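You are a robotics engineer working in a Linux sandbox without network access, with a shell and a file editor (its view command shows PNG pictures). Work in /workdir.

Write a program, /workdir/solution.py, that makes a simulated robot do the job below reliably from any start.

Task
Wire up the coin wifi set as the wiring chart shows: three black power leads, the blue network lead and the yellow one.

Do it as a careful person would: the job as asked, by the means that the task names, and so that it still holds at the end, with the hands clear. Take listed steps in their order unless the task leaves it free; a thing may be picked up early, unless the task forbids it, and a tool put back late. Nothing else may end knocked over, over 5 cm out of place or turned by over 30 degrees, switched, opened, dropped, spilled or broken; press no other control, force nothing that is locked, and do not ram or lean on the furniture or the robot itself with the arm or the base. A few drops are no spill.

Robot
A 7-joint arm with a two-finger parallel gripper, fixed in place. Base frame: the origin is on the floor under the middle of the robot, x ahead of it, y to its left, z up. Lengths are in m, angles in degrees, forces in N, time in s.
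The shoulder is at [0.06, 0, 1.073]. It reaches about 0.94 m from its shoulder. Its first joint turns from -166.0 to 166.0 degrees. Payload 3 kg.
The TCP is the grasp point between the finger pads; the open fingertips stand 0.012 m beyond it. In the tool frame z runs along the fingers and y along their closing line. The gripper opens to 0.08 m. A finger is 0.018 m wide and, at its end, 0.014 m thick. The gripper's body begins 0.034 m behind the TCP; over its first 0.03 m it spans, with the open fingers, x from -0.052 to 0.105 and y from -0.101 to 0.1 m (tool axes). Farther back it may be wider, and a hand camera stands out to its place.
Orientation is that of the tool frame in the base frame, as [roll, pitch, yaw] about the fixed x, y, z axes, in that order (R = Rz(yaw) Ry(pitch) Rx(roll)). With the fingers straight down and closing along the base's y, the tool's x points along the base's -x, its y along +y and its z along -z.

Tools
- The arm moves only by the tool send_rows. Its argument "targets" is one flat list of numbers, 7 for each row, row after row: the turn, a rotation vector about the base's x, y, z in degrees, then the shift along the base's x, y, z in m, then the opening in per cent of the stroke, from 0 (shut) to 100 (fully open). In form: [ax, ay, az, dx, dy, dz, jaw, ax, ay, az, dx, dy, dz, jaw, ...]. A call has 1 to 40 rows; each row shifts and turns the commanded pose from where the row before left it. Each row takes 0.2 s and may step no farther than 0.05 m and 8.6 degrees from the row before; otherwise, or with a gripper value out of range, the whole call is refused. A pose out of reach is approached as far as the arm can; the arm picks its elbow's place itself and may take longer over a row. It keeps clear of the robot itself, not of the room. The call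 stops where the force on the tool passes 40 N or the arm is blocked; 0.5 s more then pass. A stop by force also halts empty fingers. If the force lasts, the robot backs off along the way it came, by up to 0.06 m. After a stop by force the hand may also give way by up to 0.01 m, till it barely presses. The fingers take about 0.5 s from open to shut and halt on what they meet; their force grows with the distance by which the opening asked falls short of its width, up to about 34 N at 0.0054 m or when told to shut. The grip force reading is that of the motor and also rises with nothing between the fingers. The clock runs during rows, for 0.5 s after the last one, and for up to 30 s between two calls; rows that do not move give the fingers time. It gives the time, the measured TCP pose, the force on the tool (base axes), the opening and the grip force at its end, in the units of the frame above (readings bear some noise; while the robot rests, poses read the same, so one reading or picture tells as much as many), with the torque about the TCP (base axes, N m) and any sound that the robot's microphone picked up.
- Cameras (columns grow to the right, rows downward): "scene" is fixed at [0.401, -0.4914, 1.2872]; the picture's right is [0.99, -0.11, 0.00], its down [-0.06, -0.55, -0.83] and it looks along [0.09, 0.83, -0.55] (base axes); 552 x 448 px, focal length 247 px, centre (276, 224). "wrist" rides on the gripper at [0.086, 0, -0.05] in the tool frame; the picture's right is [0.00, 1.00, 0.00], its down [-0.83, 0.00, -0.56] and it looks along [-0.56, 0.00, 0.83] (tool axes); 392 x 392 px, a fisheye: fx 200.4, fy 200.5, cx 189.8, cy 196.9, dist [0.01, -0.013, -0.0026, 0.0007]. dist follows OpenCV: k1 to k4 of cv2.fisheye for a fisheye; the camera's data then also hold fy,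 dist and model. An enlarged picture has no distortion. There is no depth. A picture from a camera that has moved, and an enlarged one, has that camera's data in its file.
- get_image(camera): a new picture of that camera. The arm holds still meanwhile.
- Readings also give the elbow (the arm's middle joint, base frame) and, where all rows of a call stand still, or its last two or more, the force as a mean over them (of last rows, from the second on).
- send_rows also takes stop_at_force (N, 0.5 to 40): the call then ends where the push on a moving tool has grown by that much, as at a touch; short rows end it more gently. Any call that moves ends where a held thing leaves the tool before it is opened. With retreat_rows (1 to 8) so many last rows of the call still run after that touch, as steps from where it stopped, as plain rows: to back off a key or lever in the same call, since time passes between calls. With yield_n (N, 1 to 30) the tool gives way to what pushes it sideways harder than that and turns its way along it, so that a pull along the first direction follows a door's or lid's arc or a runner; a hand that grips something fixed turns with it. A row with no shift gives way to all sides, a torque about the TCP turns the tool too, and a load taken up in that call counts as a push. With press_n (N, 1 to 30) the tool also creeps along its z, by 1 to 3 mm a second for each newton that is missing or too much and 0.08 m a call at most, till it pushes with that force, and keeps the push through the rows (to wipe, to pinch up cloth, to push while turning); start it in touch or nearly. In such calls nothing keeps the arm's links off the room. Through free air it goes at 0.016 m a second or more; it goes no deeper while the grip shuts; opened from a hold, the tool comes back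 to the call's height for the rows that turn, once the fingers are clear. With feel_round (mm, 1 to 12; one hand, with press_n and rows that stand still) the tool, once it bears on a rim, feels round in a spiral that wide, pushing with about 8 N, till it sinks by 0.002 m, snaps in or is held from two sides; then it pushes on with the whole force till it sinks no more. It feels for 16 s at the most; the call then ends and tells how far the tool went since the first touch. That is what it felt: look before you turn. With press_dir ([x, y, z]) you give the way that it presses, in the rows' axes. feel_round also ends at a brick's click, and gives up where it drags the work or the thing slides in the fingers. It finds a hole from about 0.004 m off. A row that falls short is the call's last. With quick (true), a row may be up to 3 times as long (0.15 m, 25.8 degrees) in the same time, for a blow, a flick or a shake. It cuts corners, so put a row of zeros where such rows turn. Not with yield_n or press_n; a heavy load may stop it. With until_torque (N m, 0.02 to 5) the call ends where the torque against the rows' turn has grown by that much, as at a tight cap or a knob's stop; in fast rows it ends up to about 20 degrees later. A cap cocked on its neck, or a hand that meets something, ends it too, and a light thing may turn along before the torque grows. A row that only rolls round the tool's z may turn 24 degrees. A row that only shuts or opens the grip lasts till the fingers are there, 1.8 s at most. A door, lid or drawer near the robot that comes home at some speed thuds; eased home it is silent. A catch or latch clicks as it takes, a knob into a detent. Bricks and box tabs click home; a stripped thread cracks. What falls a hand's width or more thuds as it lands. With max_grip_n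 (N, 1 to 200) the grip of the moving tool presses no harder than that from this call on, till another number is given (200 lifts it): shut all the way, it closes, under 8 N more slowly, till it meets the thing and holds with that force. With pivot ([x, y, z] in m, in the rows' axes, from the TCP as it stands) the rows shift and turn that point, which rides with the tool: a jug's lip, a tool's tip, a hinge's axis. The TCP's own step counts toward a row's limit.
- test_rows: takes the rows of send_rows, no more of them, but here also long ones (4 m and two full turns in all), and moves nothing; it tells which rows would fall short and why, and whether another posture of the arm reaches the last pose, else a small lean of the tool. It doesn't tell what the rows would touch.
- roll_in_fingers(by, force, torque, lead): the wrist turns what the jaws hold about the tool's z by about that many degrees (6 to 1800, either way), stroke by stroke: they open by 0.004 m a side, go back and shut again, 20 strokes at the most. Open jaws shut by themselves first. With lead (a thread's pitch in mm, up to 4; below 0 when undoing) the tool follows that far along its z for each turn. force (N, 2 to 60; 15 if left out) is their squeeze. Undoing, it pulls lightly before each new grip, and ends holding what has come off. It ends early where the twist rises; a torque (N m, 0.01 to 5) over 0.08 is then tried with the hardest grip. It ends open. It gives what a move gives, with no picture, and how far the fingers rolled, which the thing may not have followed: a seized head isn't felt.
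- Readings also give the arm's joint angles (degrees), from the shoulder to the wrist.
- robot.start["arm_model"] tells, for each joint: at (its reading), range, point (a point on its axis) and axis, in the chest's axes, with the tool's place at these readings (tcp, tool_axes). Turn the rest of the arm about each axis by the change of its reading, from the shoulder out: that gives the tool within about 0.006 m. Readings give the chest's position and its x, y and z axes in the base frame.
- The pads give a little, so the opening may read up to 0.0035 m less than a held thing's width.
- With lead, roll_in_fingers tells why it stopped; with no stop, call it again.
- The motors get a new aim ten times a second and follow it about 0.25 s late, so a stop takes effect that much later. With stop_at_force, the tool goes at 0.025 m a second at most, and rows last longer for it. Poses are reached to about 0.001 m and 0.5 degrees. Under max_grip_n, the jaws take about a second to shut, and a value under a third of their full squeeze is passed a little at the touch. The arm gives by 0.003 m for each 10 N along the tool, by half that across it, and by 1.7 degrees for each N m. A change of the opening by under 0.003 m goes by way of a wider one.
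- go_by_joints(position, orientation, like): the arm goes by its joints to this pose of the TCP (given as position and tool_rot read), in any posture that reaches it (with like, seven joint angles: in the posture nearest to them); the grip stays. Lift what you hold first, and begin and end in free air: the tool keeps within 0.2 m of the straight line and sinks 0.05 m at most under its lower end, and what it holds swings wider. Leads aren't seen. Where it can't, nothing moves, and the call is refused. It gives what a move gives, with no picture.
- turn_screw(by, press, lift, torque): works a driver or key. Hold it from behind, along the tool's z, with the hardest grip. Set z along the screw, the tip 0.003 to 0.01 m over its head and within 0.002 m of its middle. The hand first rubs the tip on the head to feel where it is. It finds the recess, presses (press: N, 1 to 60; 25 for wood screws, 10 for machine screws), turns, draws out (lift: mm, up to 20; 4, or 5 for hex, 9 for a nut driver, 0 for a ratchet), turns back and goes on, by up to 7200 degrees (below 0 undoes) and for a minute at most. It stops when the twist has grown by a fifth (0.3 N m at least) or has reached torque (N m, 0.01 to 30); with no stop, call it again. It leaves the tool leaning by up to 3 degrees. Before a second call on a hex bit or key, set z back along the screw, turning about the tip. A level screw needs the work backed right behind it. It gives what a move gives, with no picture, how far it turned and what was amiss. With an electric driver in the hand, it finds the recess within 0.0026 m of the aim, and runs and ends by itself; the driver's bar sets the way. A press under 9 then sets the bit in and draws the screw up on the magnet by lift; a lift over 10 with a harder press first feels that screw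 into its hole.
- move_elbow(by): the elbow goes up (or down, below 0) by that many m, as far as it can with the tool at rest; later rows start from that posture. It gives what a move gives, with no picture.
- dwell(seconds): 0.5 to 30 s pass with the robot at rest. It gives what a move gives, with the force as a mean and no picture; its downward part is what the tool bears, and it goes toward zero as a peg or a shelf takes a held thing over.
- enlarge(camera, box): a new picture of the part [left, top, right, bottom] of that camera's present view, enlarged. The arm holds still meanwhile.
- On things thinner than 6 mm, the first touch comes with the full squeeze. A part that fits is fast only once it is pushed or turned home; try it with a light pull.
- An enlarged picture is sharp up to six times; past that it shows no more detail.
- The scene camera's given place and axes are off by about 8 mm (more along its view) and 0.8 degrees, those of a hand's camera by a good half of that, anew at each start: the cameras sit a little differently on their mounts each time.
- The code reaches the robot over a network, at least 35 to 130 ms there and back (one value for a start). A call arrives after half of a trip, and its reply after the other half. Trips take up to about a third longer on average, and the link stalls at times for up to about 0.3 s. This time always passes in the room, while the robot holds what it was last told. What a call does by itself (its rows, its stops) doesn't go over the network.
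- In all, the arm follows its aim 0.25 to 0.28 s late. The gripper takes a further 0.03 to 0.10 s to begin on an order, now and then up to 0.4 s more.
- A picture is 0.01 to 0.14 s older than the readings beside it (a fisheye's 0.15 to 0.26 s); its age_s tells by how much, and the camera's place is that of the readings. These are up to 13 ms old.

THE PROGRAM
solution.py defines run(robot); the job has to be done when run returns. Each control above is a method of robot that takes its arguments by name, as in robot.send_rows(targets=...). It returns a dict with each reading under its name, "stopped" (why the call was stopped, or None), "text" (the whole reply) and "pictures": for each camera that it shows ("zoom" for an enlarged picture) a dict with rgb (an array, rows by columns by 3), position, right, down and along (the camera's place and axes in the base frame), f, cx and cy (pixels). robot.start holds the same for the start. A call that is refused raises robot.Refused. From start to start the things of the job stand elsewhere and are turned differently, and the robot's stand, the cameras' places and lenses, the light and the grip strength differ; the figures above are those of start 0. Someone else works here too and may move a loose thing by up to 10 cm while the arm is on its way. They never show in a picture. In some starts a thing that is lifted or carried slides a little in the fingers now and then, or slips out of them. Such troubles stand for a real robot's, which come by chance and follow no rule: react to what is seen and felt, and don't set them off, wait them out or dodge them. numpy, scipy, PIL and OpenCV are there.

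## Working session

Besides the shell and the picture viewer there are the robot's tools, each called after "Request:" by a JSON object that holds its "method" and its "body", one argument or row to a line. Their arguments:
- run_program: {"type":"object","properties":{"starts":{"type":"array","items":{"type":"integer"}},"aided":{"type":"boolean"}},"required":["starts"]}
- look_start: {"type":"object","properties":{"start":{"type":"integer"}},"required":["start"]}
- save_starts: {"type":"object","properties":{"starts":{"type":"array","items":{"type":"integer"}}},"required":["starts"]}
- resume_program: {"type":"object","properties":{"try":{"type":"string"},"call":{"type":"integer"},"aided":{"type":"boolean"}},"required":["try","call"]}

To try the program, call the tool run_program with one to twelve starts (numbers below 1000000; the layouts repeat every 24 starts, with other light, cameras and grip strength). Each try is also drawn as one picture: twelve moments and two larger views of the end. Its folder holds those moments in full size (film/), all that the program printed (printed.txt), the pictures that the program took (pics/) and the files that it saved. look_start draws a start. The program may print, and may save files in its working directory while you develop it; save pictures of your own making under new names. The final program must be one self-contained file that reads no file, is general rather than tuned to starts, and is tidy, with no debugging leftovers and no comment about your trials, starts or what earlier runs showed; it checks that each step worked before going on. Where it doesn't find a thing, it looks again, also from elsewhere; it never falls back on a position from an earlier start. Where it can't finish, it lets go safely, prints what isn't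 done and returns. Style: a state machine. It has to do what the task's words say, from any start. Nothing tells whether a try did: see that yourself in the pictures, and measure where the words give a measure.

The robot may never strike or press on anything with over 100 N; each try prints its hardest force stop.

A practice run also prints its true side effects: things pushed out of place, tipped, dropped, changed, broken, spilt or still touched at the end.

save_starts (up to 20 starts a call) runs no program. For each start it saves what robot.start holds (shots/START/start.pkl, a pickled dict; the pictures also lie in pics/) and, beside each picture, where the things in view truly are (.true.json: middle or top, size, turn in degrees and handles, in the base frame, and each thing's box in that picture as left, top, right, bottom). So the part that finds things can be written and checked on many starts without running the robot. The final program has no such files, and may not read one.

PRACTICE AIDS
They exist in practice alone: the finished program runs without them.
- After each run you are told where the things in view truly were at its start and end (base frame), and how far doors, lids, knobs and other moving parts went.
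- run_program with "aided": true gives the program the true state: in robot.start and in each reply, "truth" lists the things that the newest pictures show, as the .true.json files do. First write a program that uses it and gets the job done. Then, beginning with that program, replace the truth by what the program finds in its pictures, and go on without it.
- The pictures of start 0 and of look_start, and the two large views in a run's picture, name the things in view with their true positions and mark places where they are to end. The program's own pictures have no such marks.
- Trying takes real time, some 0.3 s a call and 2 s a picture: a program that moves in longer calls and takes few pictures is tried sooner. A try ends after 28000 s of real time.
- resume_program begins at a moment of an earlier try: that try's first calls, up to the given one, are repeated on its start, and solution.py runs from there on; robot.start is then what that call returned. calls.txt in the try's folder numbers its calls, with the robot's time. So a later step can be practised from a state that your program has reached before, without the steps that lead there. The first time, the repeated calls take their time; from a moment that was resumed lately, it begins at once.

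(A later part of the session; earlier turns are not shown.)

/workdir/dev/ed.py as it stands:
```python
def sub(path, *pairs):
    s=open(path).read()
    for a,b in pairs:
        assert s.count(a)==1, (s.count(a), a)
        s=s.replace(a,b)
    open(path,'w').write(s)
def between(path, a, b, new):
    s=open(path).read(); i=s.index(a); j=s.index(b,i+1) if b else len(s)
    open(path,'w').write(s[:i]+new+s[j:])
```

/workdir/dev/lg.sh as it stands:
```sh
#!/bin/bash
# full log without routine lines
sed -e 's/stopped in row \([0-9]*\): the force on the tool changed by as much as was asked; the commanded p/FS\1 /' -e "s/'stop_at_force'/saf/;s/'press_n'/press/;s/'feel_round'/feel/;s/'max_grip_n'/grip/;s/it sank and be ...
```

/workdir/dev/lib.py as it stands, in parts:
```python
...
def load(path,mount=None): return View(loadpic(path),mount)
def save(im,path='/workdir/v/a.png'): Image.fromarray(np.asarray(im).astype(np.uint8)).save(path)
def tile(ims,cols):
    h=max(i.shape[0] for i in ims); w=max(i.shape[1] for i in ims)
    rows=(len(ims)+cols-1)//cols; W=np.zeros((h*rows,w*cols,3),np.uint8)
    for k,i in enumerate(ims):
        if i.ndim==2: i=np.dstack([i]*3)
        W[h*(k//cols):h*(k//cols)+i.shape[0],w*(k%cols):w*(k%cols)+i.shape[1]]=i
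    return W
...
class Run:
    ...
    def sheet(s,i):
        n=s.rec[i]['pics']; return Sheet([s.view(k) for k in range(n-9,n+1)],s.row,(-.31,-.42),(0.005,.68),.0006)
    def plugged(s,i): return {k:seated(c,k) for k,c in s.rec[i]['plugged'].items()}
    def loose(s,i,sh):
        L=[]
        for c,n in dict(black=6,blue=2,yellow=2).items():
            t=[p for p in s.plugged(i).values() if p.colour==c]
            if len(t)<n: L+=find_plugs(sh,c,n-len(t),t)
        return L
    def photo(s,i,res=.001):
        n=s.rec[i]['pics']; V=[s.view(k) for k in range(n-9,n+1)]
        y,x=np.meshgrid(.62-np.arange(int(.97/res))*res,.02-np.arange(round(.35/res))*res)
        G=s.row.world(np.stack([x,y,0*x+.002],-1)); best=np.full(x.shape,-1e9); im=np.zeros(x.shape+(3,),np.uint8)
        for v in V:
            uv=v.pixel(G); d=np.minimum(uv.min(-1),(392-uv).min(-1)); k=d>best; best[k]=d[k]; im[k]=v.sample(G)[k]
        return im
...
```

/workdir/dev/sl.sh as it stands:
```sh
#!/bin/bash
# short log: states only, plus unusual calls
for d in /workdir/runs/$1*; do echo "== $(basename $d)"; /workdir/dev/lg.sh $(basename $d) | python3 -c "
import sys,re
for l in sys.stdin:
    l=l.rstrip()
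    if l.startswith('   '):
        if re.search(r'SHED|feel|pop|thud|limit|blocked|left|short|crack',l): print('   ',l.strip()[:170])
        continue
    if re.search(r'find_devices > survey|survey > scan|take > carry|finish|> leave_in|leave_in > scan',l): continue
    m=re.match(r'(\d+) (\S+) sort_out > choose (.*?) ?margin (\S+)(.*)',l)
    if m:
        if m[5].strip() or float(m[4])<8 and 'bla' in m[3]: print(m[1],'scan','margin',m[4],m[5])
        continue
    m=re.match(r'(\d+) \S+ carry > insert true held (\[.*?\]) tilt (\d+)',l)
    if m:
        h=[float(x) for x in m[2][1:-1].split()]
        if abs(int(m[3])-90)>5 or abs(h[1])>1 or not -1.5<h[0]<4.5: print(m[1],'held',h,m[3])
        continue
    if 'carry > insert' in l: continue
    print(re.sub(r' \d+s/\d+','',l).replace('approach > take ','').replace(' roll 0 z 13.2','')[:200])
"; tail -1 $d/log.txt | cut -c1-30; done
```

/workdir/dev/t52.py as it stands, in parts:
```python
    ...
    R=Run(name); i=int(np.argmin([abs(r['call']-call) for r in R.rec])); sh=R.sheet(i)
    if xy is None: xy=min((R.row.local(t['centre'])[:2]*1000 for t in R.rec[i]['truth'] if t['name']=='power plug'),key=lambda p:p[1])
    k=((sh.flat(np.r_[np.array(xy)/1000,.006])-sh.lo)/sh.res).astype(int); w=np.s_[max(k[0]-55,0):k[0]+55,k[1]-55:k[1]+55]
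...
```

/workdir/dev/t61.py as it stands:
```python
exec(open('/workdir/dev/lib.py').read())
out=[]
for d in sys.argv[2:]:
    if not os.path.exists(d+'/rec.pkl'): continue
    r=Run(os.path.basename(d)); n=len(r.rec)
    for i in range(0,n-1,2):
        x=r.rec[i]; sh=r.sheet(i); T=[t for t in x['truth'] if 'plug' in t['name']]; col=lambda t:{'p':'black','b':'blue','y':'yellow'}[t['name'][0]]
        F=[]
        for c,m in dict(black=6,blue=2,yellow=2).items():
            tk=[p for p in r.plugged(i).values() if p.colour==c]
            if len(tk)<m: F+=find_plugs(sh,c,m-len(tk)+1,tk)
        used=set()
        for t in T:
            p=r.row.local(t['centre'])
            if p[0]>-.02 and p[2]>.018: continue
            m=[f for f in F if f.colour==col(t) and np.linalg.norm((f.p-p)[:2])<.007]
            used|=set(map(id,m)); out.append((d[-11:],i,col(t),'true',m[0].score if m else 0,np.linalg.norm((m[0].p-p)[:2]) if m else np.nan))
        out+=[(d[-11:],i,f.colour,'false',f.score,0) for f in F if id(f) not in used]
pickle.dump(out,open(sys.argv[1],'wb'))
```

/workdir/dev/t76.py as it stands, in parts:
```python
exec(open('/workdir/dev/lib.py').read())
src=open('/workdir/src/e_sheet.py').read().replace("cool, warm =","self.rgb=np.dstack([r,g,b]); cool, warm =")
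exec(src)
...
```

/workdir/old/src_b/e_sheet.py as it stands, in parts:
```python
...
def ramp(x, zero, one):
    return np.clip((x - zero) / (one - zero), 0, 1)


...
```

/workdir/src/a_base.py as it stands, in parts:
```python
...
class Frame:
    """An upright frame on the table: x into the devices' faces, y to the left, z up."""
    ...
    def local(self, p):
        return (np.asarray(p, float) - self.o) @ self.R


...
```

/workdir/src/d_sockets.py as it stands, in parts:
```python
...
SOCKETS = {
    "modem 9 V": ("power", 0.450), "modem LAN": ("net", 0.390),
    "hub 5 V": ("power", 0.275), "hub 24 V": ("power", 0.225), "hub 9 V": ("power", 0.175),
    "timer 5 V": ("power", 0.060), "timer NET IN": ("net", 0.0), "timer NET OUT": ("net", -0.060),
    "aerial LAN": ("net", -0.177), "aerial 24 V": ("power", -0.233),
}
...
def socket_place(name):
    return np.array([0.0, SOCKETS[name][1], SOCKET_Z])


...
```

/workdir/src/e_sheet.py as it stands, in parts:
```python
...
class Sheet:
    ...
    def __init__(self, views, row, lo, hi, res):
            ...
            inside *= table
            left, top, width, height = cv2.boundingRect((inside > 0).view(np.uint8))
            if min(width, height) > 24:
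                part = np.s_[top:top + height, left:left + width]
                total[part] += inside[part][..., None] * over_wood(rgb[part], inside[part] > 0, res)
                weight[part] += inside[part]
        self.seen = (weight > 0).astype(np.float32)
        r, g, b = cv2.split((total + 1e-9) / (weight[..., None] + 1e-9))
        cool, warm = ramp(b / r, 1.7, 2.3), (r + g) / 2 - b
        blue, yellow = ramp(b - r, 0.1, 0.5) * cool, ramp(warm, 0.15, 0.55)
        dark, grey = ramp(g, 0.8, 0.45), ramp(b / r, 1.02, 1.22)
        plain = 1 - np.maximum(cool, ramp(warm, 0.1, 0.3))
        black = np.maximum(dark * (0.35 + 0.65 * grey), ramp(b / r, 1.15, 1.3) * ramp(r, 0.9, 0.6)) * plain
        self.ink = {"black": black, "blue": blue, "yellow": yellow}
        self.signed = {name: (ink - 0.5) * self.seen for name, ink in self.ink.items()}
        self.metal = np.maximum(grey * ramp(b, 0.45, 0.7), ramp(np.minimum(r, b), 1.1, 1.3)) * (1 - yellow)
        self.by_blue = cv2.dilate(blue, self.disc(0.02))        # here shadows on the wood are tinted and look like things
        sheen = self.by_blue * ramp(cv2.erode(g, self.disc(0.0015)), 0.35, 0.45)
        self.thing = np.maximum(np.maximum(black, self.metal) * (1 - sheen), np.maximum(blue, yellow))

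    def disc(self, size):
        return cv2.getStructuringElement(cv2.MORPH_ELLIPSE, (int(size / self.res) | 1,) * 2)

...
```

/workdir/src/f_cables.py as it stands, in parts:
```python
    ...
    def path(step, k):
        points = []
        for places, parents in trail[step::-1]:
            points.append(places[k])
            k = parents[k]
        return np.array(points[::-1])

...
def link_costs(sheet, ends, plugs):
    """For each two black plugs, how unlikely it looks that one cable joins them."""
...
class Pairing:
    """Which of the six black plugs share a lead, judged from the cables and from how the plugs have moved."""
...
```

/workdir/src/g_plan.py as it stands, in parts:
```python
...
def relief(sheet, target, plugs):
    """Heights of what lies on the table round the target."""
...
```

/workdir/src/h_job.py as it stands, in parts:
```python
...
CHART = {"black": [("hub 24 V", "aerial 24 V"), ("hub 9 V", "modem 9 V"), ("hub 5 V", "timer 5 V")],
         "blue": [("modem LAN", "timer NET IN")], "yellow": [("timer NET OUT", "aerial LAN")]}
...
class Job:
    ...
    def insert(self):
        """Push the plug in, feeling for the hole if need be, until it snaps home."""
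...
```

```bash
cd /workdir && cat dev/reg.sh dev/t62.py; grep -l link_costs dev/*.py
```

```text
cd /workdir; python3 dev/t61.py /tmp/${1}1.pkl runs/035_start4* runs/035_start5[0-6] runs/043_start57 & python3 dev/t61.py /tmp/${1}2.pkl runs/035_start5[89] runs/032_start*[4-6]; wait
import pickle,sys,numpy as np
for tag in sys.argv[1:]:
    O=sum((pickle.load(open(f'/tmp/{tag}{k}.pkl','rb')) for k in (1,2)),[]); print('==',tag)
    for c in ('black','blue','yellow'):
        S=np.array([o[4:] for o in O if o[2]==c and o[3]=='true' and '57' not in o[0]]); print(c,len(S),'missed',(S[:,0]==0).sum(),np.percentile(S[:,0],[2,5,10,25,50,90]).round(2),'err',np.nanpercentile(S[:,1]*1000,[50,90,99]).round(2),'false',[(o[0][-2:],o[1],round(o[4],2)) for o in O if o[2]==c and o[3]=='false'])
    print('57',[round(o[4],2) for o in O if '57' in o[0] and o[2]=='black' and o[3]=='true'])
dev/t13.py
dev/t15.py
dev/t28.py
```

```bash
cd /workdir && cat > dev/t77.py <<'E'
# cable tracing with variants of the black ink: cost of the true links and the margin over the best wrong pairing
exec(open('/workdir/dev/lib.py').read())
exec(open('/workdir/src/e_sheet.py').read().replace("cool, warm =","self.rgb=np.dstack([r,g,b]); cool, warm ="))
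out=[]
for d in sys.argv[2:]:
    R=Run(os.path.basename(d))
    for i,rec in enumerate(R.rec):
        nb=sum(c=='black' for c in rec['plugged'].values())
        T=[t for t in rec['truth'] if t['name'].startswith('power plug')]
        if nb>5 or len(T)!=6 or i%2 or i>8: continue
        sh=R.sheet(i); P=R.loose(i,sh)+list(R.plugged(i).values()); B=[p for p in P if p.colour=='black']
        if len(B)<6: continue
        near=[min(range(6),key=lambda k:np.linalg.norm(R.row.local(T[k]['centre'])-p.p)) for p in B]
        if len(set(near))<6: continue
        true=np.array([near.index(k^1) for k in near]); k=[(w==true).all() for w in Pairing.WAYS].index(True)
        r,g,b=cv2.split(sh.rgb); base=sh.ink['black']; res=[]
        plain=1-np.maximum(ramp(b/r,1.7,2.3),ramp((r+g)/2-b,.1,.3))
        for ink in (base,np.maximum(base,plain*ramp(g,.45,.33)),np.maximum(base,plain*ramp(g,.55,.38))):
            sh.ink['black']=ink; L=link_costs(sh,B,P); seen=L[range(6),Pairing.WAYS].sum(1)/2
            res+=[seen[k],np.delete(seen,k).min()-seen[k]]
        out.append((d[-2:],i,*res))
pickle.dump(out,open(sys.argv[1],'wb'))
E
(python3 dev/t77.py /tmp/l1.pkl runs/045_* & python3 dev/t77.py /tmp/l2.pkl runs/044_start6[0-57] runs/044_start69 runs/044_start70; wait); python3 - <<'E'
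import pickle,numpy as np
O=sum((pickle.load(open(f'/tmp/l{k}.pkl','rb')) for k in (1,2)),[]); A=np.array([o[2:] for o in O]); print(len(A))
for k in range(3): print('true',np.percentile(A[:,2*k],[10,50,90]).round(),'margin',np.percentile(A[:,2*k+1],[0,5,10,25,50]).round(1),'wrong',(A[:,2*k+1]<-3).sum())
for o in O:
    if min(o[3::2])<3: print(o[0],o[1],np.round(o[2:]))
E
```

```text
81
true [43. 53. 75.] margin [-31.4 -17.3   0.    9.2  19.5] wrong 7
true [35. 46. 60.] margin [-28.3  -5.4   5.   12.1  25.5] wrong 5
true [34. 45. 60.] margin [-27.1  -7.3   2.9  11.5  26.5] wrong 6
56 6 [ 81. -23.  77. -28.  75. -27.]
56 8 [ 71.   2.  82. -17.  81. -18.]
57 0 [149.   0.  49.  61.  49.  62.]
57 2 [150. -31.  45.  13.  44.  12.]
57 4 [148. -31.  35.  18.  34.  18.]
57 6 [150. -17.  41.  44.  40.  45.]
71 4 [60.  1. 49.  3. 48.  3.]
72 4 [63. -7. 56. -6. 55. -7.]
73 6 [ 54.  16.  49.  19.  78. -10.]
77 2 [52. -2. 48. -1. 48. -2.]
60 2 [46.  6. 43.  2. 41.  3.]
61 4 [ 96. -21.  91. -16.  88. -15.]
67 4 [53.  2. 39.  8. 39.  8.]
67 6 [54. -3. 51. -5. 50. -4.]
```

```bash
cd /workdir && cat > dev/t78.py <<'E'
exec(open('/workdir/dev/lib.py').read())
ims=[]
for name,i in zip(sys.argv[1::2],sys.argv[2::2]):
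    R=Run(name); i=int(i); sh=R.sheet(i); P=R.loose(i,sh)+list(R.plugged(i).values())
    ims+=[cv2.resize(R.photo(i,.001),(970,350)), cv2.resize((255-relief(sh,None,P)*20000)[::-1,::-1].clip(0,255).astype(np.uint8),(1100,315))]
save(tile(ims,2))
E
python3 dev/t78.py 045_start66 5 045_start73 6 045_start57 2 045_start49 7
```

```text
(no output)
```

View /workdir/v/a.png

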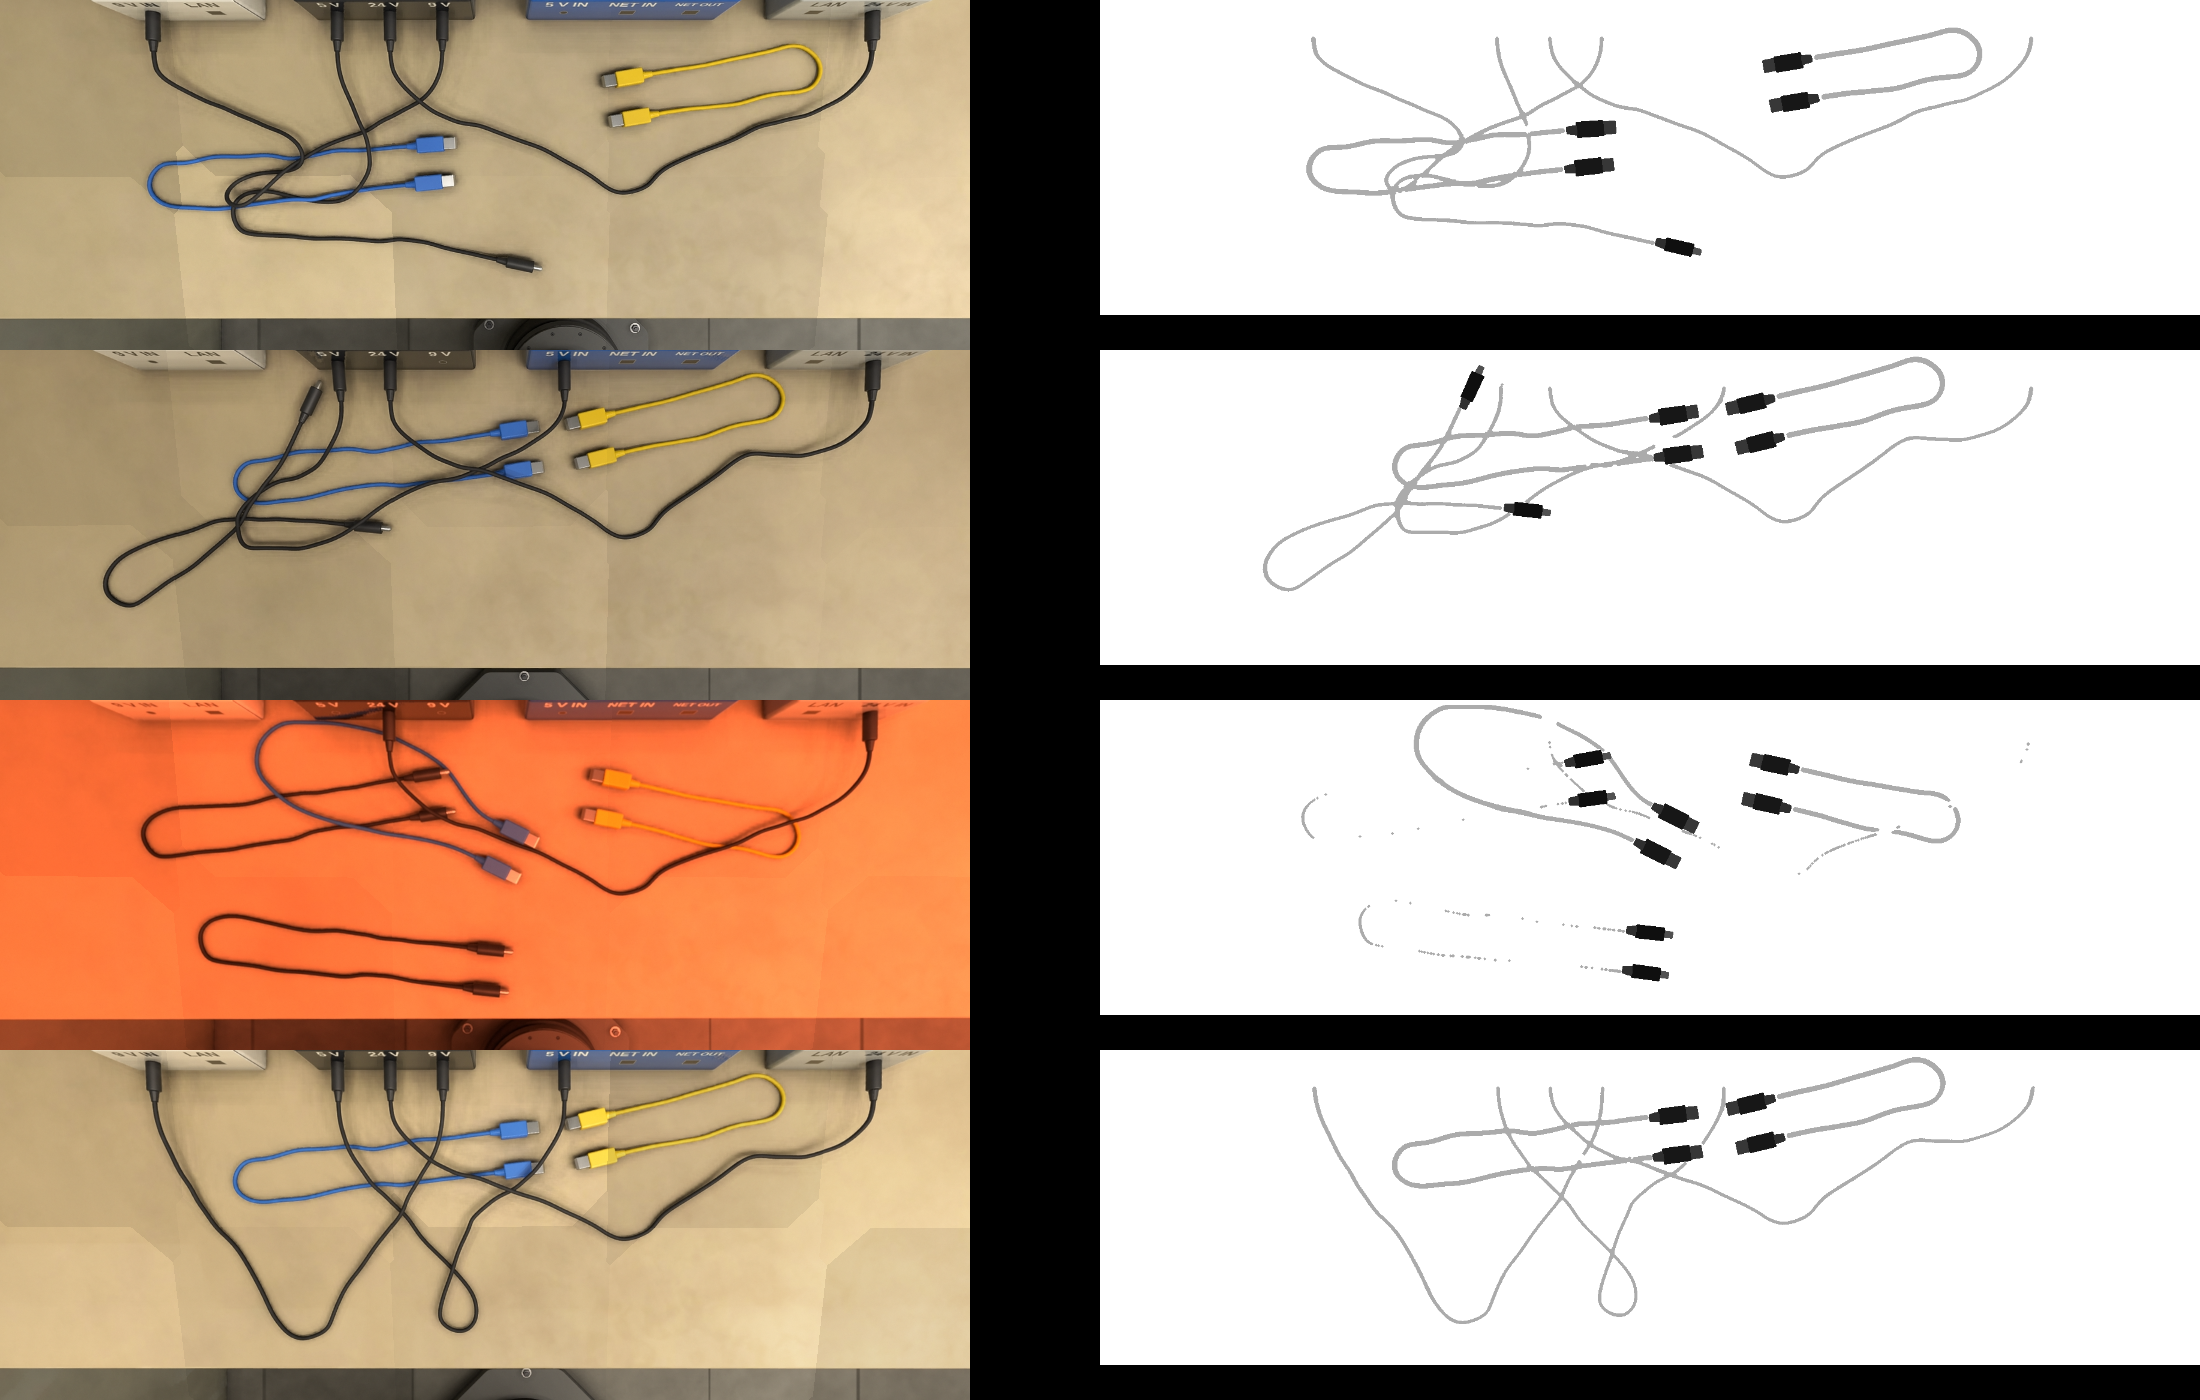

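```bash
cd /workdir && python3 - <<'E'
import sys; sys.path.insert(0,'/workdir/dev')
from ed import *
sub('/workdir/src/e_sheet.py',('''        black = np.maximum(dark * (0.35 + 0.65 * grey), ramp(b / r, 1.15, 1.3) * ramp(r, 0.9, 0.6)) * plain
''','''        black = np.maximum(dark * (0.35 + 0.65 * grey), ramp(b / r, 1.15, 1.3) * ramp(r, 0.9, 0.6))
        stout = cv2.dilate(cv2.erode(ramp(g, 0.7, 0.6), self.disc(0.008)), self.disc(0.036))
        black = np.maximum(black, ramp(g, 0.45, 0.33) * (1 - stout)) * plain       # a thin cable hardly shows its own tint
'''))
s=open('/workdir/dev/t77.py').read()
s=s.replace("for ink in (base,np.maximum(base,plain*ramp(g,.45,.33)),np.maximum(base,plain*ramp(g,.55,.38))):","for ink in (base,):")
open('/workdir/dev/t77.py','w').write(s)
E
bash dev/reg.sh thin; python3 dev/t62.py new thin; (python3 dev/t77.py /tmp/l1.pkl runs/045_* & python3 dev/t77.py /tmp/l2.pkl runs/044_start6[0-57] runs/044_start69 runs/044_start70; wait); python3 - <<'E'
import pickle,numpy as np
O=sum((pickle.load(open(f'/tmp/l{k}.pkl','rb')) for k in (1,2)),[]); A=np.array([o[2:] for o in O]); print(len(A))
for k in range(1): print('true',np.percentile(A[:,2*k],[10,50,90]).round(),'margin',np.percentile(A[:,2*k+1],[0,5,10,25,50]).round(1),'wrong',(A[:,2*k+1]<-3).sum())
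print([(o[0],o[1],round(o[2]),round(o[3])) for o in O if min(o[3::2])<3 or o[0]=='57'])
E
```

```text
== new
black 283 missed 0 [0.48 0.53 0.63 0.73 0.77 0.85] err [1.07 1.94 2.56] false [('48', 4, np.float64(0.37)), ('24', 4, np.float64(0.34)), ('34', 12, np.float64(0.35)), ('34', 14, np.float64(0.35)), ('36', 2, np.float64(0.54)), ('36', 4, np.float64(0.56)), ('36', 6, np.float64(0.55)), ('36', 8, np.float64(0.63)), ('36', 10, np.float64(0.61)), ('36', 12, np.float64(0.56)), ('36', 14, np.float64(0.56)), ('36', 16, np.float64(0.57)), ('36', 18, np.float64(0.57)), ('36', 20, np.float64(0.57)), ('36', 22, np.float64(0.56)), ('36', 24, np.float64(0.58))]
blue 190 missed 0 [0.66 0.68 0.79 0.85 0.89 1.01] err [2.08 3.4  4.05] false []
yellow 254 missed 3 [0.5  0.7  0.73 0.84 0.93 1.02] err [2.85 3.8  4.58] false [('34', 12, np.float64(0.39)), ('34', 12, np.float64(0.38))]
57 [np.float64(0.66), np.float64(0.49), np.float64(0.59), np.float64(0.57), np.float64(0.64), np.float64(0.65), np.float64(0.66), np.float64(0.5), np.float64(0.63), np.float64(0.65), np.float64(0.66), np.float64(0.52), np.float64(0.41), np.float64(0.63), np.float64(0.65), np.float64(0.66), np.float64(0.49), np.float64(0.55), np.float64(0.64), np.float64(0.35), np.float64(0.65), np.float64(0.5), np.float64(0.44), np.float64(0.38), np.float64(0.65), np.float64(0.46), np.float64(0.65), np.float64(0.55), np.float64(0.4)]
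== thin
black 283 missed 0 [0.48 0.53 0.63 0.73 0.77 0.85] err [1.07 1.94 2.56] false [('48', 4, np.float64(0.37)), ('24', 4, np.float64(0.34)), ('34', 12, np.float64(0.35)), ('34', 14, np.float64(0.35)), ('36', 2, np.float64(0.54)), ('36', 4, np.float64(0.56)), ('36', 6, np.float64(0.55)), ('36', 8, np.float64(0.63)), ('36', 10, np.float64(0.61)), ('36', 12, np.float64(0.56)), ('36', 14, np.float64(0.56)), ('36', 16, np.float64(0.57)), ('36', 18, np.float64(0.57)), ('36', 20, np.float64(0.57)), ('36', 22, np.float64(0.56)), ('36', 24, np.float64(0.58))]
blue 190 missed 0 [0.66 0.68 0.79 0.85 0.89 1.01] err [2.08 3.4  4.05] false []
yellow 254 missed 3 [0.5  0.7  0.73 0.84 0.93 1.02] err [2.85 3.8  4.58] false [('34', 12, np.float64(0.39)), ('34', 12, np.float64(0.38))]
57 [np.float64(0.66), np.float64(0.49), np.float64(0.59), np.float64(0.57), np.float64(0.64), np.float64(0.65), np.float64(0.66), np.float64(0.5), np.float64(0.63), np.float64(0.65), np.float64(0.66), np.float64(0.52), np.float64(0.41), np.float64(0.63), np.float64(0.65), np.float64(0.66), np.float64(0.49), np.float64(0.55), np.float64(0.64), np.float64(0.35), np.float64(0.65), np.float64(0.5), np.float64(0.44), np.float64(0.38), np.float64(0.65), np.float64(0.46), np.float64(0.65), np.float64(0.55), np.float64(0.4)]
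81
true [36. 48. 64.] margin [-24.2  -2.8   5.8  11.3  24.2] wrong 4
[('56', 6, 75, -24), ('56', 8, 84, -14), ('57', 0, 61, 51), ('57', 2, 76, 5), ('57', 4, 67, 14), ('57', 6, 84, 18), ('72', 4, 59, -7), ('77', 2, 48, -1), ('61', 4, 94, -17), ('67', 6, 52, -3)]
```

```bash
cd /workdir && cat > dev/t48.py <<'E'
exec(open('/workdir/dev/lib.py').read())
for d in sorted(sum((glob.glob(f'/workdir/runs/{r}_*') for r in sys.argv[1:]),[])):
    if not os.path.exists(d+'/rec.pkl'): continue
    rec=pickle.load(open(d+'/rec.pkl','rb'))[-1]; f=Frame(rec['o'],rec['yaw']); out=[]
    for t in rec['truth']:
        if 'plug' not in t['name']: continue
        p=f.local(t['centre']); s=min(SOCKETS,key=lambda s:abs(SOCKETS[s][1]-p[1]))
        out.append((s if p[2]>.02 else None,p[0]*1000+(2 if 'power' in t['name'] else 0),(t['yaw']-f.yaw+45)%90-45))
    m=np.median([o[1] for o in out]); wires=[set(w) for W in CHART.values() for w in W]
    ok=len(out)==10 and all({out[k][0],out[k+1][0]} in wires for k in range(0,10,2))
    print(os.path.basename(d),'OK' if ok else 'WRONG',[(s,round(x-m,1),round(a)) for s,x,a in out if x<m-1.5 or abs(a)>5])
E
python3 dev/t48.py 035 044 045; for s in 66 49 73 56; do dev/sl.sh 045_start$s | grep -v "sank  snap" | cut -c1-150; done
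```

```text
035_start48 OK []
035_start49 OK [('timer NET IN', np.float64(-2.7), 4)]
035_start50 OK []
035_start51 OK []
035_start52 OK []
035_start53 OK [('timer 5 V', np.float64(-0.1), -7)]
035_start54 OK []
035_start55 OK []
035_start56 OK [('hub 9 V', np.float64(0.0), -16), ('modem 9 V', np.float64(-5.0), 3)]
035_start58 OK []
035_start59 OK []
044_start60 OK []
044_start61 OK [('hub 24 V', np.float64(-0.1), 6)]
044_start62 OK []
044_start63 OK []
044_start64 OK []
044_start65 OK [('hub 24 V', np.float64(-0.9), 11)]
044_start66 OK []
044_start67 OK [('timer 5 V', np.float64(-0.0), 6)]
044_start68 OK []
044_start69 OK []
044_start70 OK []
044_start71 WRONG [(None, np.float64(-99.2), 36), (None, np.float64(-165.7), -20), (None, np.float64(-139.6), 37), (None, np.float64(-105.6), 36)]
045_start49 OK []
045_start56 OK []
045_start57 WRONG []
045_start66 OK []
045_start68 OK []
045_start71 OK []
045_start72 OK []
045_start73 OK []
045_start74 OK []
045_start75 OK []
045_start76 OK []
045_start77 OK [('timer 5 V', np.float64(-0.1), -11)]
== 045_start66
48 bla(-103,122,-98|0.85) -> hub 9 V cost 0.1  roll 0 z 13.6
89 bla(-63,117,-98|0.88) -> modem 9 V cost 1.6  PITCH 5 roll 4 z 15.9
    SHED 1 [-100.2  120.3  119.3] [-76.7   0.   -0.4]
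135 bla(-141,7,86|0.75) -> aerial 24 V cost 0.0  roll 0 z 13.6
177 bla(-186,-64,64|0.68) -> hub 24 V cost 0.0  roll 0 z 13.6
217 bla(-206,97,-94|0.79) -> hub 5 V cost 0.1  roll 0 z 13.6
253 bla(-243,101,-102|0.79) -> timer 5 V cost 0.4  roll 0 z 13.6
302 pinch > shift blu(-136,165,-69|0.88) s 81 at [-195.   251.5] gap 0.0032
307 shift > scan to blu(-220,130,-80|-0.49) at [-217.6  266. ]
340 pinch > scan blu(-119,177,-54|0.88) s 51 at [-173.8  232.6] gap 0.0802
373 pinch > scan blu(-119,180,-54|0.87) s 99 at [-213.3  261.1] gap 0.08
398 pinch > shift blu(-118,180,-52|0.87) s 132 at [-231.5  283.8] gap 0.0036
405 shift > scan to blu(-220,120,-88|-0.72) at [-224.9  275. ]
422 blu(-102,198,-79|0.96) -> modem LAN cost 2.5  roll 4 z 15.6
    SHED 1 [-102.9  199.6  119.6] [-68.8   0.1  -0.2]
460 scan margin 16.3  SIDE [[-170.0, 279.1]]
460 choose > unplug
    468 send {} [-48.8 389.5  32.6] F [ 0.1 -0.6 -1.4] 0.0146  pop
468 unplug > hoist
475 hoist > carry landing blu(-220,-40,-101|-0.62)
481 held [5.5, -0.1, -6.5] 90
504 yel(-97,-14,100|0.81) -> None cost 1.5  roll -4 z 15.5
512 take > lay_down gap 0.0141 held [ 2.1  0.  -9.7]
517 lay_down > scan to yel(-190,-60,132|-0.78) at [-190.7  -59.6]
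534 blu(-165,137,-67|0.90) -> timer NET IN cost 2.2  roll 0 z 16.6
    SHED 1 [-165.7  139.5  120.1] [-67.5   0.1   0.2]
555 held [1.8, 0.4, -8.1] 78
    557 send {press: 18, feel: 4} [-18.7   1.3  38. ] F [-1.2  1.3 -1.4] 0.0141 stopped in row 10: sank
    558 send {press: 18, feel: 7} [-18.2   2.4  38.2] F [-1.4 -1.1 -0.4] 0.0141 stopped in row 10: sank
558 insert > withdraw
559 withdraw > carry
592 yel(-191,-59,134|0.88) -> aerial LAN cost 0.0  roll 0 z 13.6
602 take > hoist gap 0.0141 held [ 2.3  0.  -7.3]
609 hoist > carry landing yel(-160,130,94|-1.21)
617 held [5.1, -0.1, -7.9] 91
640 yel(-169,94,102|0.93) -> timer NET OUT cost 0.0  roll 0 z 13.6
    SHED 1 [-168.3   90.8  119.9] [101.7   0.   -0.2]
660 held [4.7, 0.4, -6.8] 82
    662 send {press: 18, feel: 4} [-21.1 -59.2  34.5] F [ 0.1  1.1 -0.8] 0.0138 stopped in row 10: sank
    663 send {press: 18, feel: 7} [-20.6 -58.   35.2] F [-1.3 -0.6 -0.4] 0.0138 stopped in row 10: sank
663 insert > withdraw
664 withdraw > carry
671 held [5.2, 0.0, -5.2] 97
691 906s/975 finish > None 
== 045_start49
56 pinch > shift bla(-94,215,-86|0.86) s 159 at [-111.6  399.7] gap 0.0034
65 shift > scan to bla(-150,130,-104|-1.36) at [-106.2  308.3]
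82 bla(-31,206,-5|0.78) -> hub 5 V cost 0.3  roll 0 z 13.6
    SHED 1 [-100.4  206.4  121.4] [-4.5  0.2  0. ]
102 held [6.4, 0.1, -8.1] 92
125 bla(-162,139,-92|0.80) -> timer 5 V cost 0.0  roll 0 z 13.6
167 bla(-147,265,-81|0.84) -> modem 9 V cost 0.7  PITCH 13 roll 0 z 15.3
209 bla(-199,302,-77|0.79) -> hub 9 V cost 0.0  roll 0 z 13.6
247 bla(-131,30,97|0.76) -> aerial 24 V cost 0.0  roll 0 z 13.6
286 bla(-165,-31,83|0.68) -> hub 24 V cost 0.0  roll 0 z 13.6
329 blu(-60,108,-84|1.02) -> modem LAN cost 2.5  PITCH 5 roll 4 z 17.6
    SHED 1 [-100.8  107.8  120.1] [-83.3  -0.1   0.2]
374 choose > unplug
    384 send {} [-50.  389.7  30.5] F [-0.5 -0.1  0. ] 0.0145  pop
384 unplug > hoist
391 hoist > carry landing blu(-180,-50,-95|-0.46)
400 held [5.9, -0.0, -6.1] 91
419 scan margin 17.7  SIDE [[-163.2, 11.9]]
423 yel(-88,20,104|0.83) -> None cost 1.8  roll -4 z 16.4
432 take > lay_down gap 0.0143 held [  2.5   0.  -10.2]
437 lay_down > scan to yel(-190,-60,145|-1.19) at [-190.5  -59.4]
451 scan margin 17.7  SIDE [[-163.2, 11.9]]
455 blu(-163,12,-92|0.84) -> timer NET IN cost 0.0  roll 0 z 13.6
465 take > straighten gap 0.017 held [ 1.   0.  -6.7]
472 straighten > scan at [-163.6 -130.3   74.7] [-103.8   -0.1   -0.2]
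485 scan margin 17.7  SIDE [[-163.3, -125.3]]
489 blu(-163,-125,-98|0.83) -> timer NET IN cost 0.0  roll 0 z 13.6
499 take > unplug gap 0.0802 held [ 1.   0.  -6.7]
    509 send {} [-49.3 390.6  32.6] F [-0.3  0.3 -1. ] 0.0142  pop
509 unplug > hoist
515 hoist > carry landing blu(-200,20,-99|-1.28)
524 held [5.8, -0.6, -6.2] 90
543 scan margin 17.7  SIDE [[-168.9, 71.3]]
547 blu(-168,72,-99|0.91) -> timer NET IN cost 0.0  roll 0 z 13.6
    SHED 1 [-169.7   75.2  119.7] [-91.5   0.1  -0.3]
592 yel(-51,30,98|0.94) -> timer NET OUT cost 2.7  roll -8 z 17.0
    602 send {} [-101.5   27.2  119.9] F [ 0.1 -0.8 -0.6] 0.0001 stopped in row 8: the held thing left the tool; the commanded pose is now the measure
    SHED -1 [-101.5   27.2  119.9] [97.5 -0.1 -0.2]
    SHED 1 [-100.8   27.2  120.2] [97.5  0.3  0. ]
607 take > give_up gap 0.0001 held [  1.9   0.  -11.7]
610 give_up > scan
623 scan > check_socket ['timer NET IN']
    632 send {press: 18, feel: 4} [-13.7   0.8  32.8] F [-0.4 -0.4  0.3] 0.0141 stopped in row 10: sank
632 check_socket > try_hold
650 scan margin 17.7  SIDE [[-115.1, 58.5]]
654 yel(-113,59,113|0.49) -> timer NET OUT cost 3.7  roll 0 z 16.6
    SHED 1 [-112.1   56.5  120. ] [112.6   0.3   0.4]
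    669 send {} [-75.5 -59.8  61.6] F [0.6 0.6 0.2] 0.0139  pop
696 scan > check_socket ['modem LAN']
707 check_socket > scan
724 blu(-64,310,43|0.96) -> modem LAN cost 1.7  PITCH 5 roll -4 z 16.1
743 held [3.3, -0.2, -8.5] 82
    745 send {press: 18, feel: 4} [-19.4 391.8  37.6] F [-3.7 -2.4 -1.9] 0.0141 stopped in row 10: sank
    746 send {press: 18, feel: 7} [-19.4 391.7  38.5] F [-6.6 -2.1 -0.8] 0.0141 stopped in row 10: sank
746 insert > withdraw
747 withdraw > carry
756 held [5.7, -0.1, -6.9] 97
780 yel(-236,-11,113|0.64) -> aerial LAN cost 0.0  roll 0 z 13.6
799 held [5.2, 0.6, -8.4] 90
818 1115s/1153 finish > None 
== 045_start73
49 pinch > choose bla(-94,214,-86|0.88) s 156 at [-110.7  397.6] gap 0.0142
58 pinch > shift bla(-94,214,-86|0.88) s 177 at [-113.8  418.4] gap 0.0037
67 shift > scan to bla(-160,140,-107|-1.16) at [-102.8  332. ]
84 bla(-166,145,-98|0.84) -> hub 5 V cost 0.0  roll 0 z 13.6
94 take > hoist gap 0.0108 held [ 2.2  0.  -7.6]
102 hoist > carry landing bla(-190,-180,-96|-4.48)
134 bla(-183,-96,-83|0.76) -> timer 5 V cost 2.2  roll 0 z 16.6
172 approach > choose bla(-156,267,-87|0.72) -> modem 9 V cost 0.9  PITCH 13 roll 0 z 15.7
177 bla(-131,30,96|0.77) -> aerial 24 V cost 0.0  roll 0 z 13.6
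219 bla(-165,-35,83|0.71) -> hub 24 V cost 0.0  roll 0 z 13.6
262 bla(-194,261,-87|0.65) -> modem 9 V cost 3.4  PITCH 13 roll -4 z 17.3
    SHED 1 [-195.2  262.9  120.2] [-72.5  -0.   -0.5]
    278 send {} [-102.9  410.3  142.2] F [-1.1 -0.2 -1.8] 0.0001 stopped in row 14: the held thing left the tool; the commanded pose is now the measur
278 carry > lay_down
281 lay_down > scan to bla(-190,-180,-96|-4.48) at [-102.5  409.7]
299 bla(-32,309,-25|0.83) -> modem 9 V cost 2.3  PITCH 13 roll 4 z 16.9
    SHED 1 [-100.6  310.3  120.9] [-24.4   0.3  -0.1]
321 held [9.6, -0.1, -10.5] 88
344 bla(-155,243,-104|0.80) -> hub 9 V cost 2.5  roll 0 z 16.6
    SHED 1 [-156.1  245.1  120.1] [-75.4  -0.2   0. ]
388 blu(-61,108,-81|1.02) -> modem LAN cost 4.0  PITCH 5 roll 4 z 19.2
    SHED 1 [-100.9  110.1  120.2] [-81.6   0.1  -0.2]
435 yel(-89,20,104|0.85) -> None cost 1.8  roll -4 z 16.4
445 take > lay_down gap 0.0145 held [  2.2   0.  -10.6]
450 lay_down > scan to yel(-190,-60,145|-1.21) at [-192.2  -59.3]
468 blu(-103,90,-47|0.90) -> timer NET IN cost 2.2  roll 0 z 16.6
    SHED 1 [-105.9   91.5  120.4] [-47.2  -0.1   0.3]
515 yel(-51,30,97|0.95) -> timer NET OUT cost 3.8  roll -4 z 18.9
    526 send {} [-100.2   28.3  120.3] F [-0.2  0.4 -0.6] 0.0141  pop
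    SHED 1 [-100.4   27.9  120. ] [97.7  0.2 -0.1]
558 scan > check_socket ['timer NET IN']
566 check_socket > scan
579 scan margin 21.2  RAISED [([-64.4, -94.5, 9.7], 85)]
583 blu(-65,-94,-51|0.89) -> timer NET IN cost 4.9  roll 4 z 17.9
    SHED 1 [-99.2 -93.8 120.3] [-51.9  -0.2   0.3]
598 take > straighten gap 0.0112 held [  1.2   0.  -12.6]
605 straighten > scan at [-171.8 -126.4   73.6] [-104.8    0.2   -0.2]
622 blu(-165,-114,-82|0.78) -> timer NET IN cost 2.2  roll 0 z 16.6
634 take > unplug gap 0.0801 held [  1.2   0.  -12.6]
    641 send {} [-50.7 388.9  32.2] F [-0.8 -0.1  0. ] 0.0144  pop
641 unplug > hoist
647 hoist > carry landing blu(-220,20,-102|-1.34)
656 held [5.9, 0.1, -5.6] 90
679 blu(-187,82,-90|1.02) -> timer NET IN cost 0.0  roll 0 z 13.6
698 held [4.2, 0.1, -6.6] 80
    700 send {press: 18, feel: 4} [-18.6   0.5  35.8] F [-1.7  0.7 -1.2] 0.0144 stopped in row 10: sank
723 yel(-180,-10,114|0.93) -> aerial LAN cost 3.7  roll 0 z 16.6
759 1029s/1132 finish > None 
== 045_start56
56 pinch > shift bla(-172,-10,122|0.73) s 18 at [-148.5  -49.4] gap 0.0035
62 shift > scan to bla(-210,-40,131|-0.18) at [-182.2  -71.6]
79 bla(-45,230,-97|0.76) -> modem 9 V cost 3.3  roll 8 z 16.5
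118 approach > choose bla(-86,234,-96|0.44) -> hub 9 V cost 3.8  roll 4 z 16.4
118 choose > unplug
    128 send {} [-49.3 450.3  31.6] F [ 0.4 -0.2  0.1] 0.0111  pop
128 unplug > hoist
134 hoist > carry landing bla(-130,60,-89|-3.22)
143 held [5.3, 0.0, -5.9] 91
162 scan margin 8.6  RAISED [([-146.2, 119.9, 10.7], 83)]
171 pinch > shift bla(-146,120,-78|0.69) s 189 at [-177.7  334.3] gap 0.0039
179 shift > scan to bla(-240,140,-97|-0.54) at [-214.2  351.6]
196 bla(-59,294,5|0.60) -> hub 9 V cost 0.0  roll 0 z 13.6
    SHED -1 [-100.   292.9  119.7] [ 4.8 -0.  -0.1]
238 bla(-165,92,-114|0.72) -> hub 5 V cost 0.1  roll 0 z 13.6
279 bla(-196,137,-111|0.71) -> timer 5 V cost 0.2  roll 0 z 13.6
320 bla(-150,3,120|0.67) -> aerial 24 V cost 0.0  roll 0 z 13.6
362 bla(-225,-49,125|0.64) -> hub 24 V cost 0.0  roll 0 z 13.6
399 blu(-192,228,-79|0.82) -> modem LAN cost 3.7  roll 0 z 16.6
    SHED 1 [-192.8  229.4  120.1] [-72.7   0.2   0.1]
    422 send {press: 18, feel: 4} [-14.7 389.2  36.2] F [ 1.3  0.1 -1.4] 0.0141 stopped in row 9: sank i snap
446 blu(-241,208,-141|0.99) -> timer NET IN cost 0.4  roll 0 z 13.6
    SHED 1 [-239.6  208.5  120.2] [188.1  -0.1   0. ]
489 scan margin 20.5  MISSING
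489 choose > scan
502 scan margin 20.5  MISSING
506 yel(-57,98,93|1.00) -> aerial LAN cost 2.5  roll -4 z 18.0
    SHED 1 [-101.1   96.2  120.5] [93.9  0.3 -0.1]
521 take > hoist gap 0.0141 held [  2.1   0.  -11.6]
528 hoist > carry landing yel(-160,110,94|-1.07)
554 scan margin 20.5  RAISED [([-90.2, 103.9, 11.7], 74)]
554 choose > unplug
    562 send {} [ -50.6 -178.1   31.8] F [-0.4 -0.2 -0.2] 0.0145  pop
562 unplug > hoist
568 hoist > carry landing yel(-180,110,98|-1.18)
575 held [6.4, 0.1, -5.6] 89
598 yel(-162,69,46|0.93) -> timer NET OUT cost 0.0  roll 0 z 13.6
633 844s/949 finish > None 
```

```bash
cd /workdir && cat > dev/t79.py <<'E'
exec(open('/workdir/dev/lib.py').read())
ims=[]
for name,sock in (('045_start77','timer 5 V'),('044_start65','hub 24 V'),('035_start56','hub 9 V')):
    R=Run(name); hist=[]
    for i,rec in enumerate(R.rec):
        for t in rec['truth']:
            p=R.row.local(t['centre'])
            if 'plug' in t['name'] and p[2]>.02 and abs(p[1]-SOCKETS[sock][1])<.01: hist.append((i,round((t['yaw']-R.row.yaw+45)%90-45),t['tilt'],np.round((p-socket_place(sock))*1000,1).tolist()))
    print(name,hist); ims.append(R.photo(len(R.rec)-1,.0006)[:400])
save(tile(ims,1))
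E
python3 dev/t79.py
```

```text
045_start77 [(5, -14, 92, [-15.0, -0.1, -0.7]), (6, -12, 91, [-15.0, -0.1, 0.3]), (7, -12, 91, [-15.0, -0.1, 0.3]), (8, -12, 91, [-15.0, -0.1, 0.3]), (9, -11, 91, [-15.0, -0.1, 0.3]), (10, -11, 91, [-15.0, -0.1, 0.3]), (11, -11, 91, [-15.0, -0.1, 0.3]), (12, -11, 91, [-15.0, -0.1, 0.3]), (13, -11, 91, [-15.0, -0.1, 0.3])]
044_start65 [(10, 0, 90, [-13.7, 1.2, -0.4]), (11, 0, 90, [-13.7, 1.2, -0.4]), (12, 0, 90, [-13.7, 1.2, -0.4]), (13, 1, 90, [-13.7, 1.2, -0.4]), (14, 1, 90, [-13.7, 1.2, -0.4]), (15, 4, 90, [-13.7, -0.2, -0.4]), (16, 11, 90, [-14.5, -2.3, -0.4])]
035_start56 [(8, -23, 88, [-13.3, -1.0, 1.5]), (9, -21, 88, [-13.3, -1.0, 1.5]), (10, -20, 88, [-13.3, -1.0, 0.5]), (11, -20, 88, [-13.3, -1.0, 0.5]), (12, -19, 89, [-13.3, -1.0, 0.5]), (13, -17, 89, [-13.3, -1.0, 0.5]), (14, -17, 89, [-13.3, -1.0, 0.5]), (15, -16, 89, [-13.3, -1.0, 0.5]), (16, -16, 89, [-13.3, -1.0, 0.5])]
```

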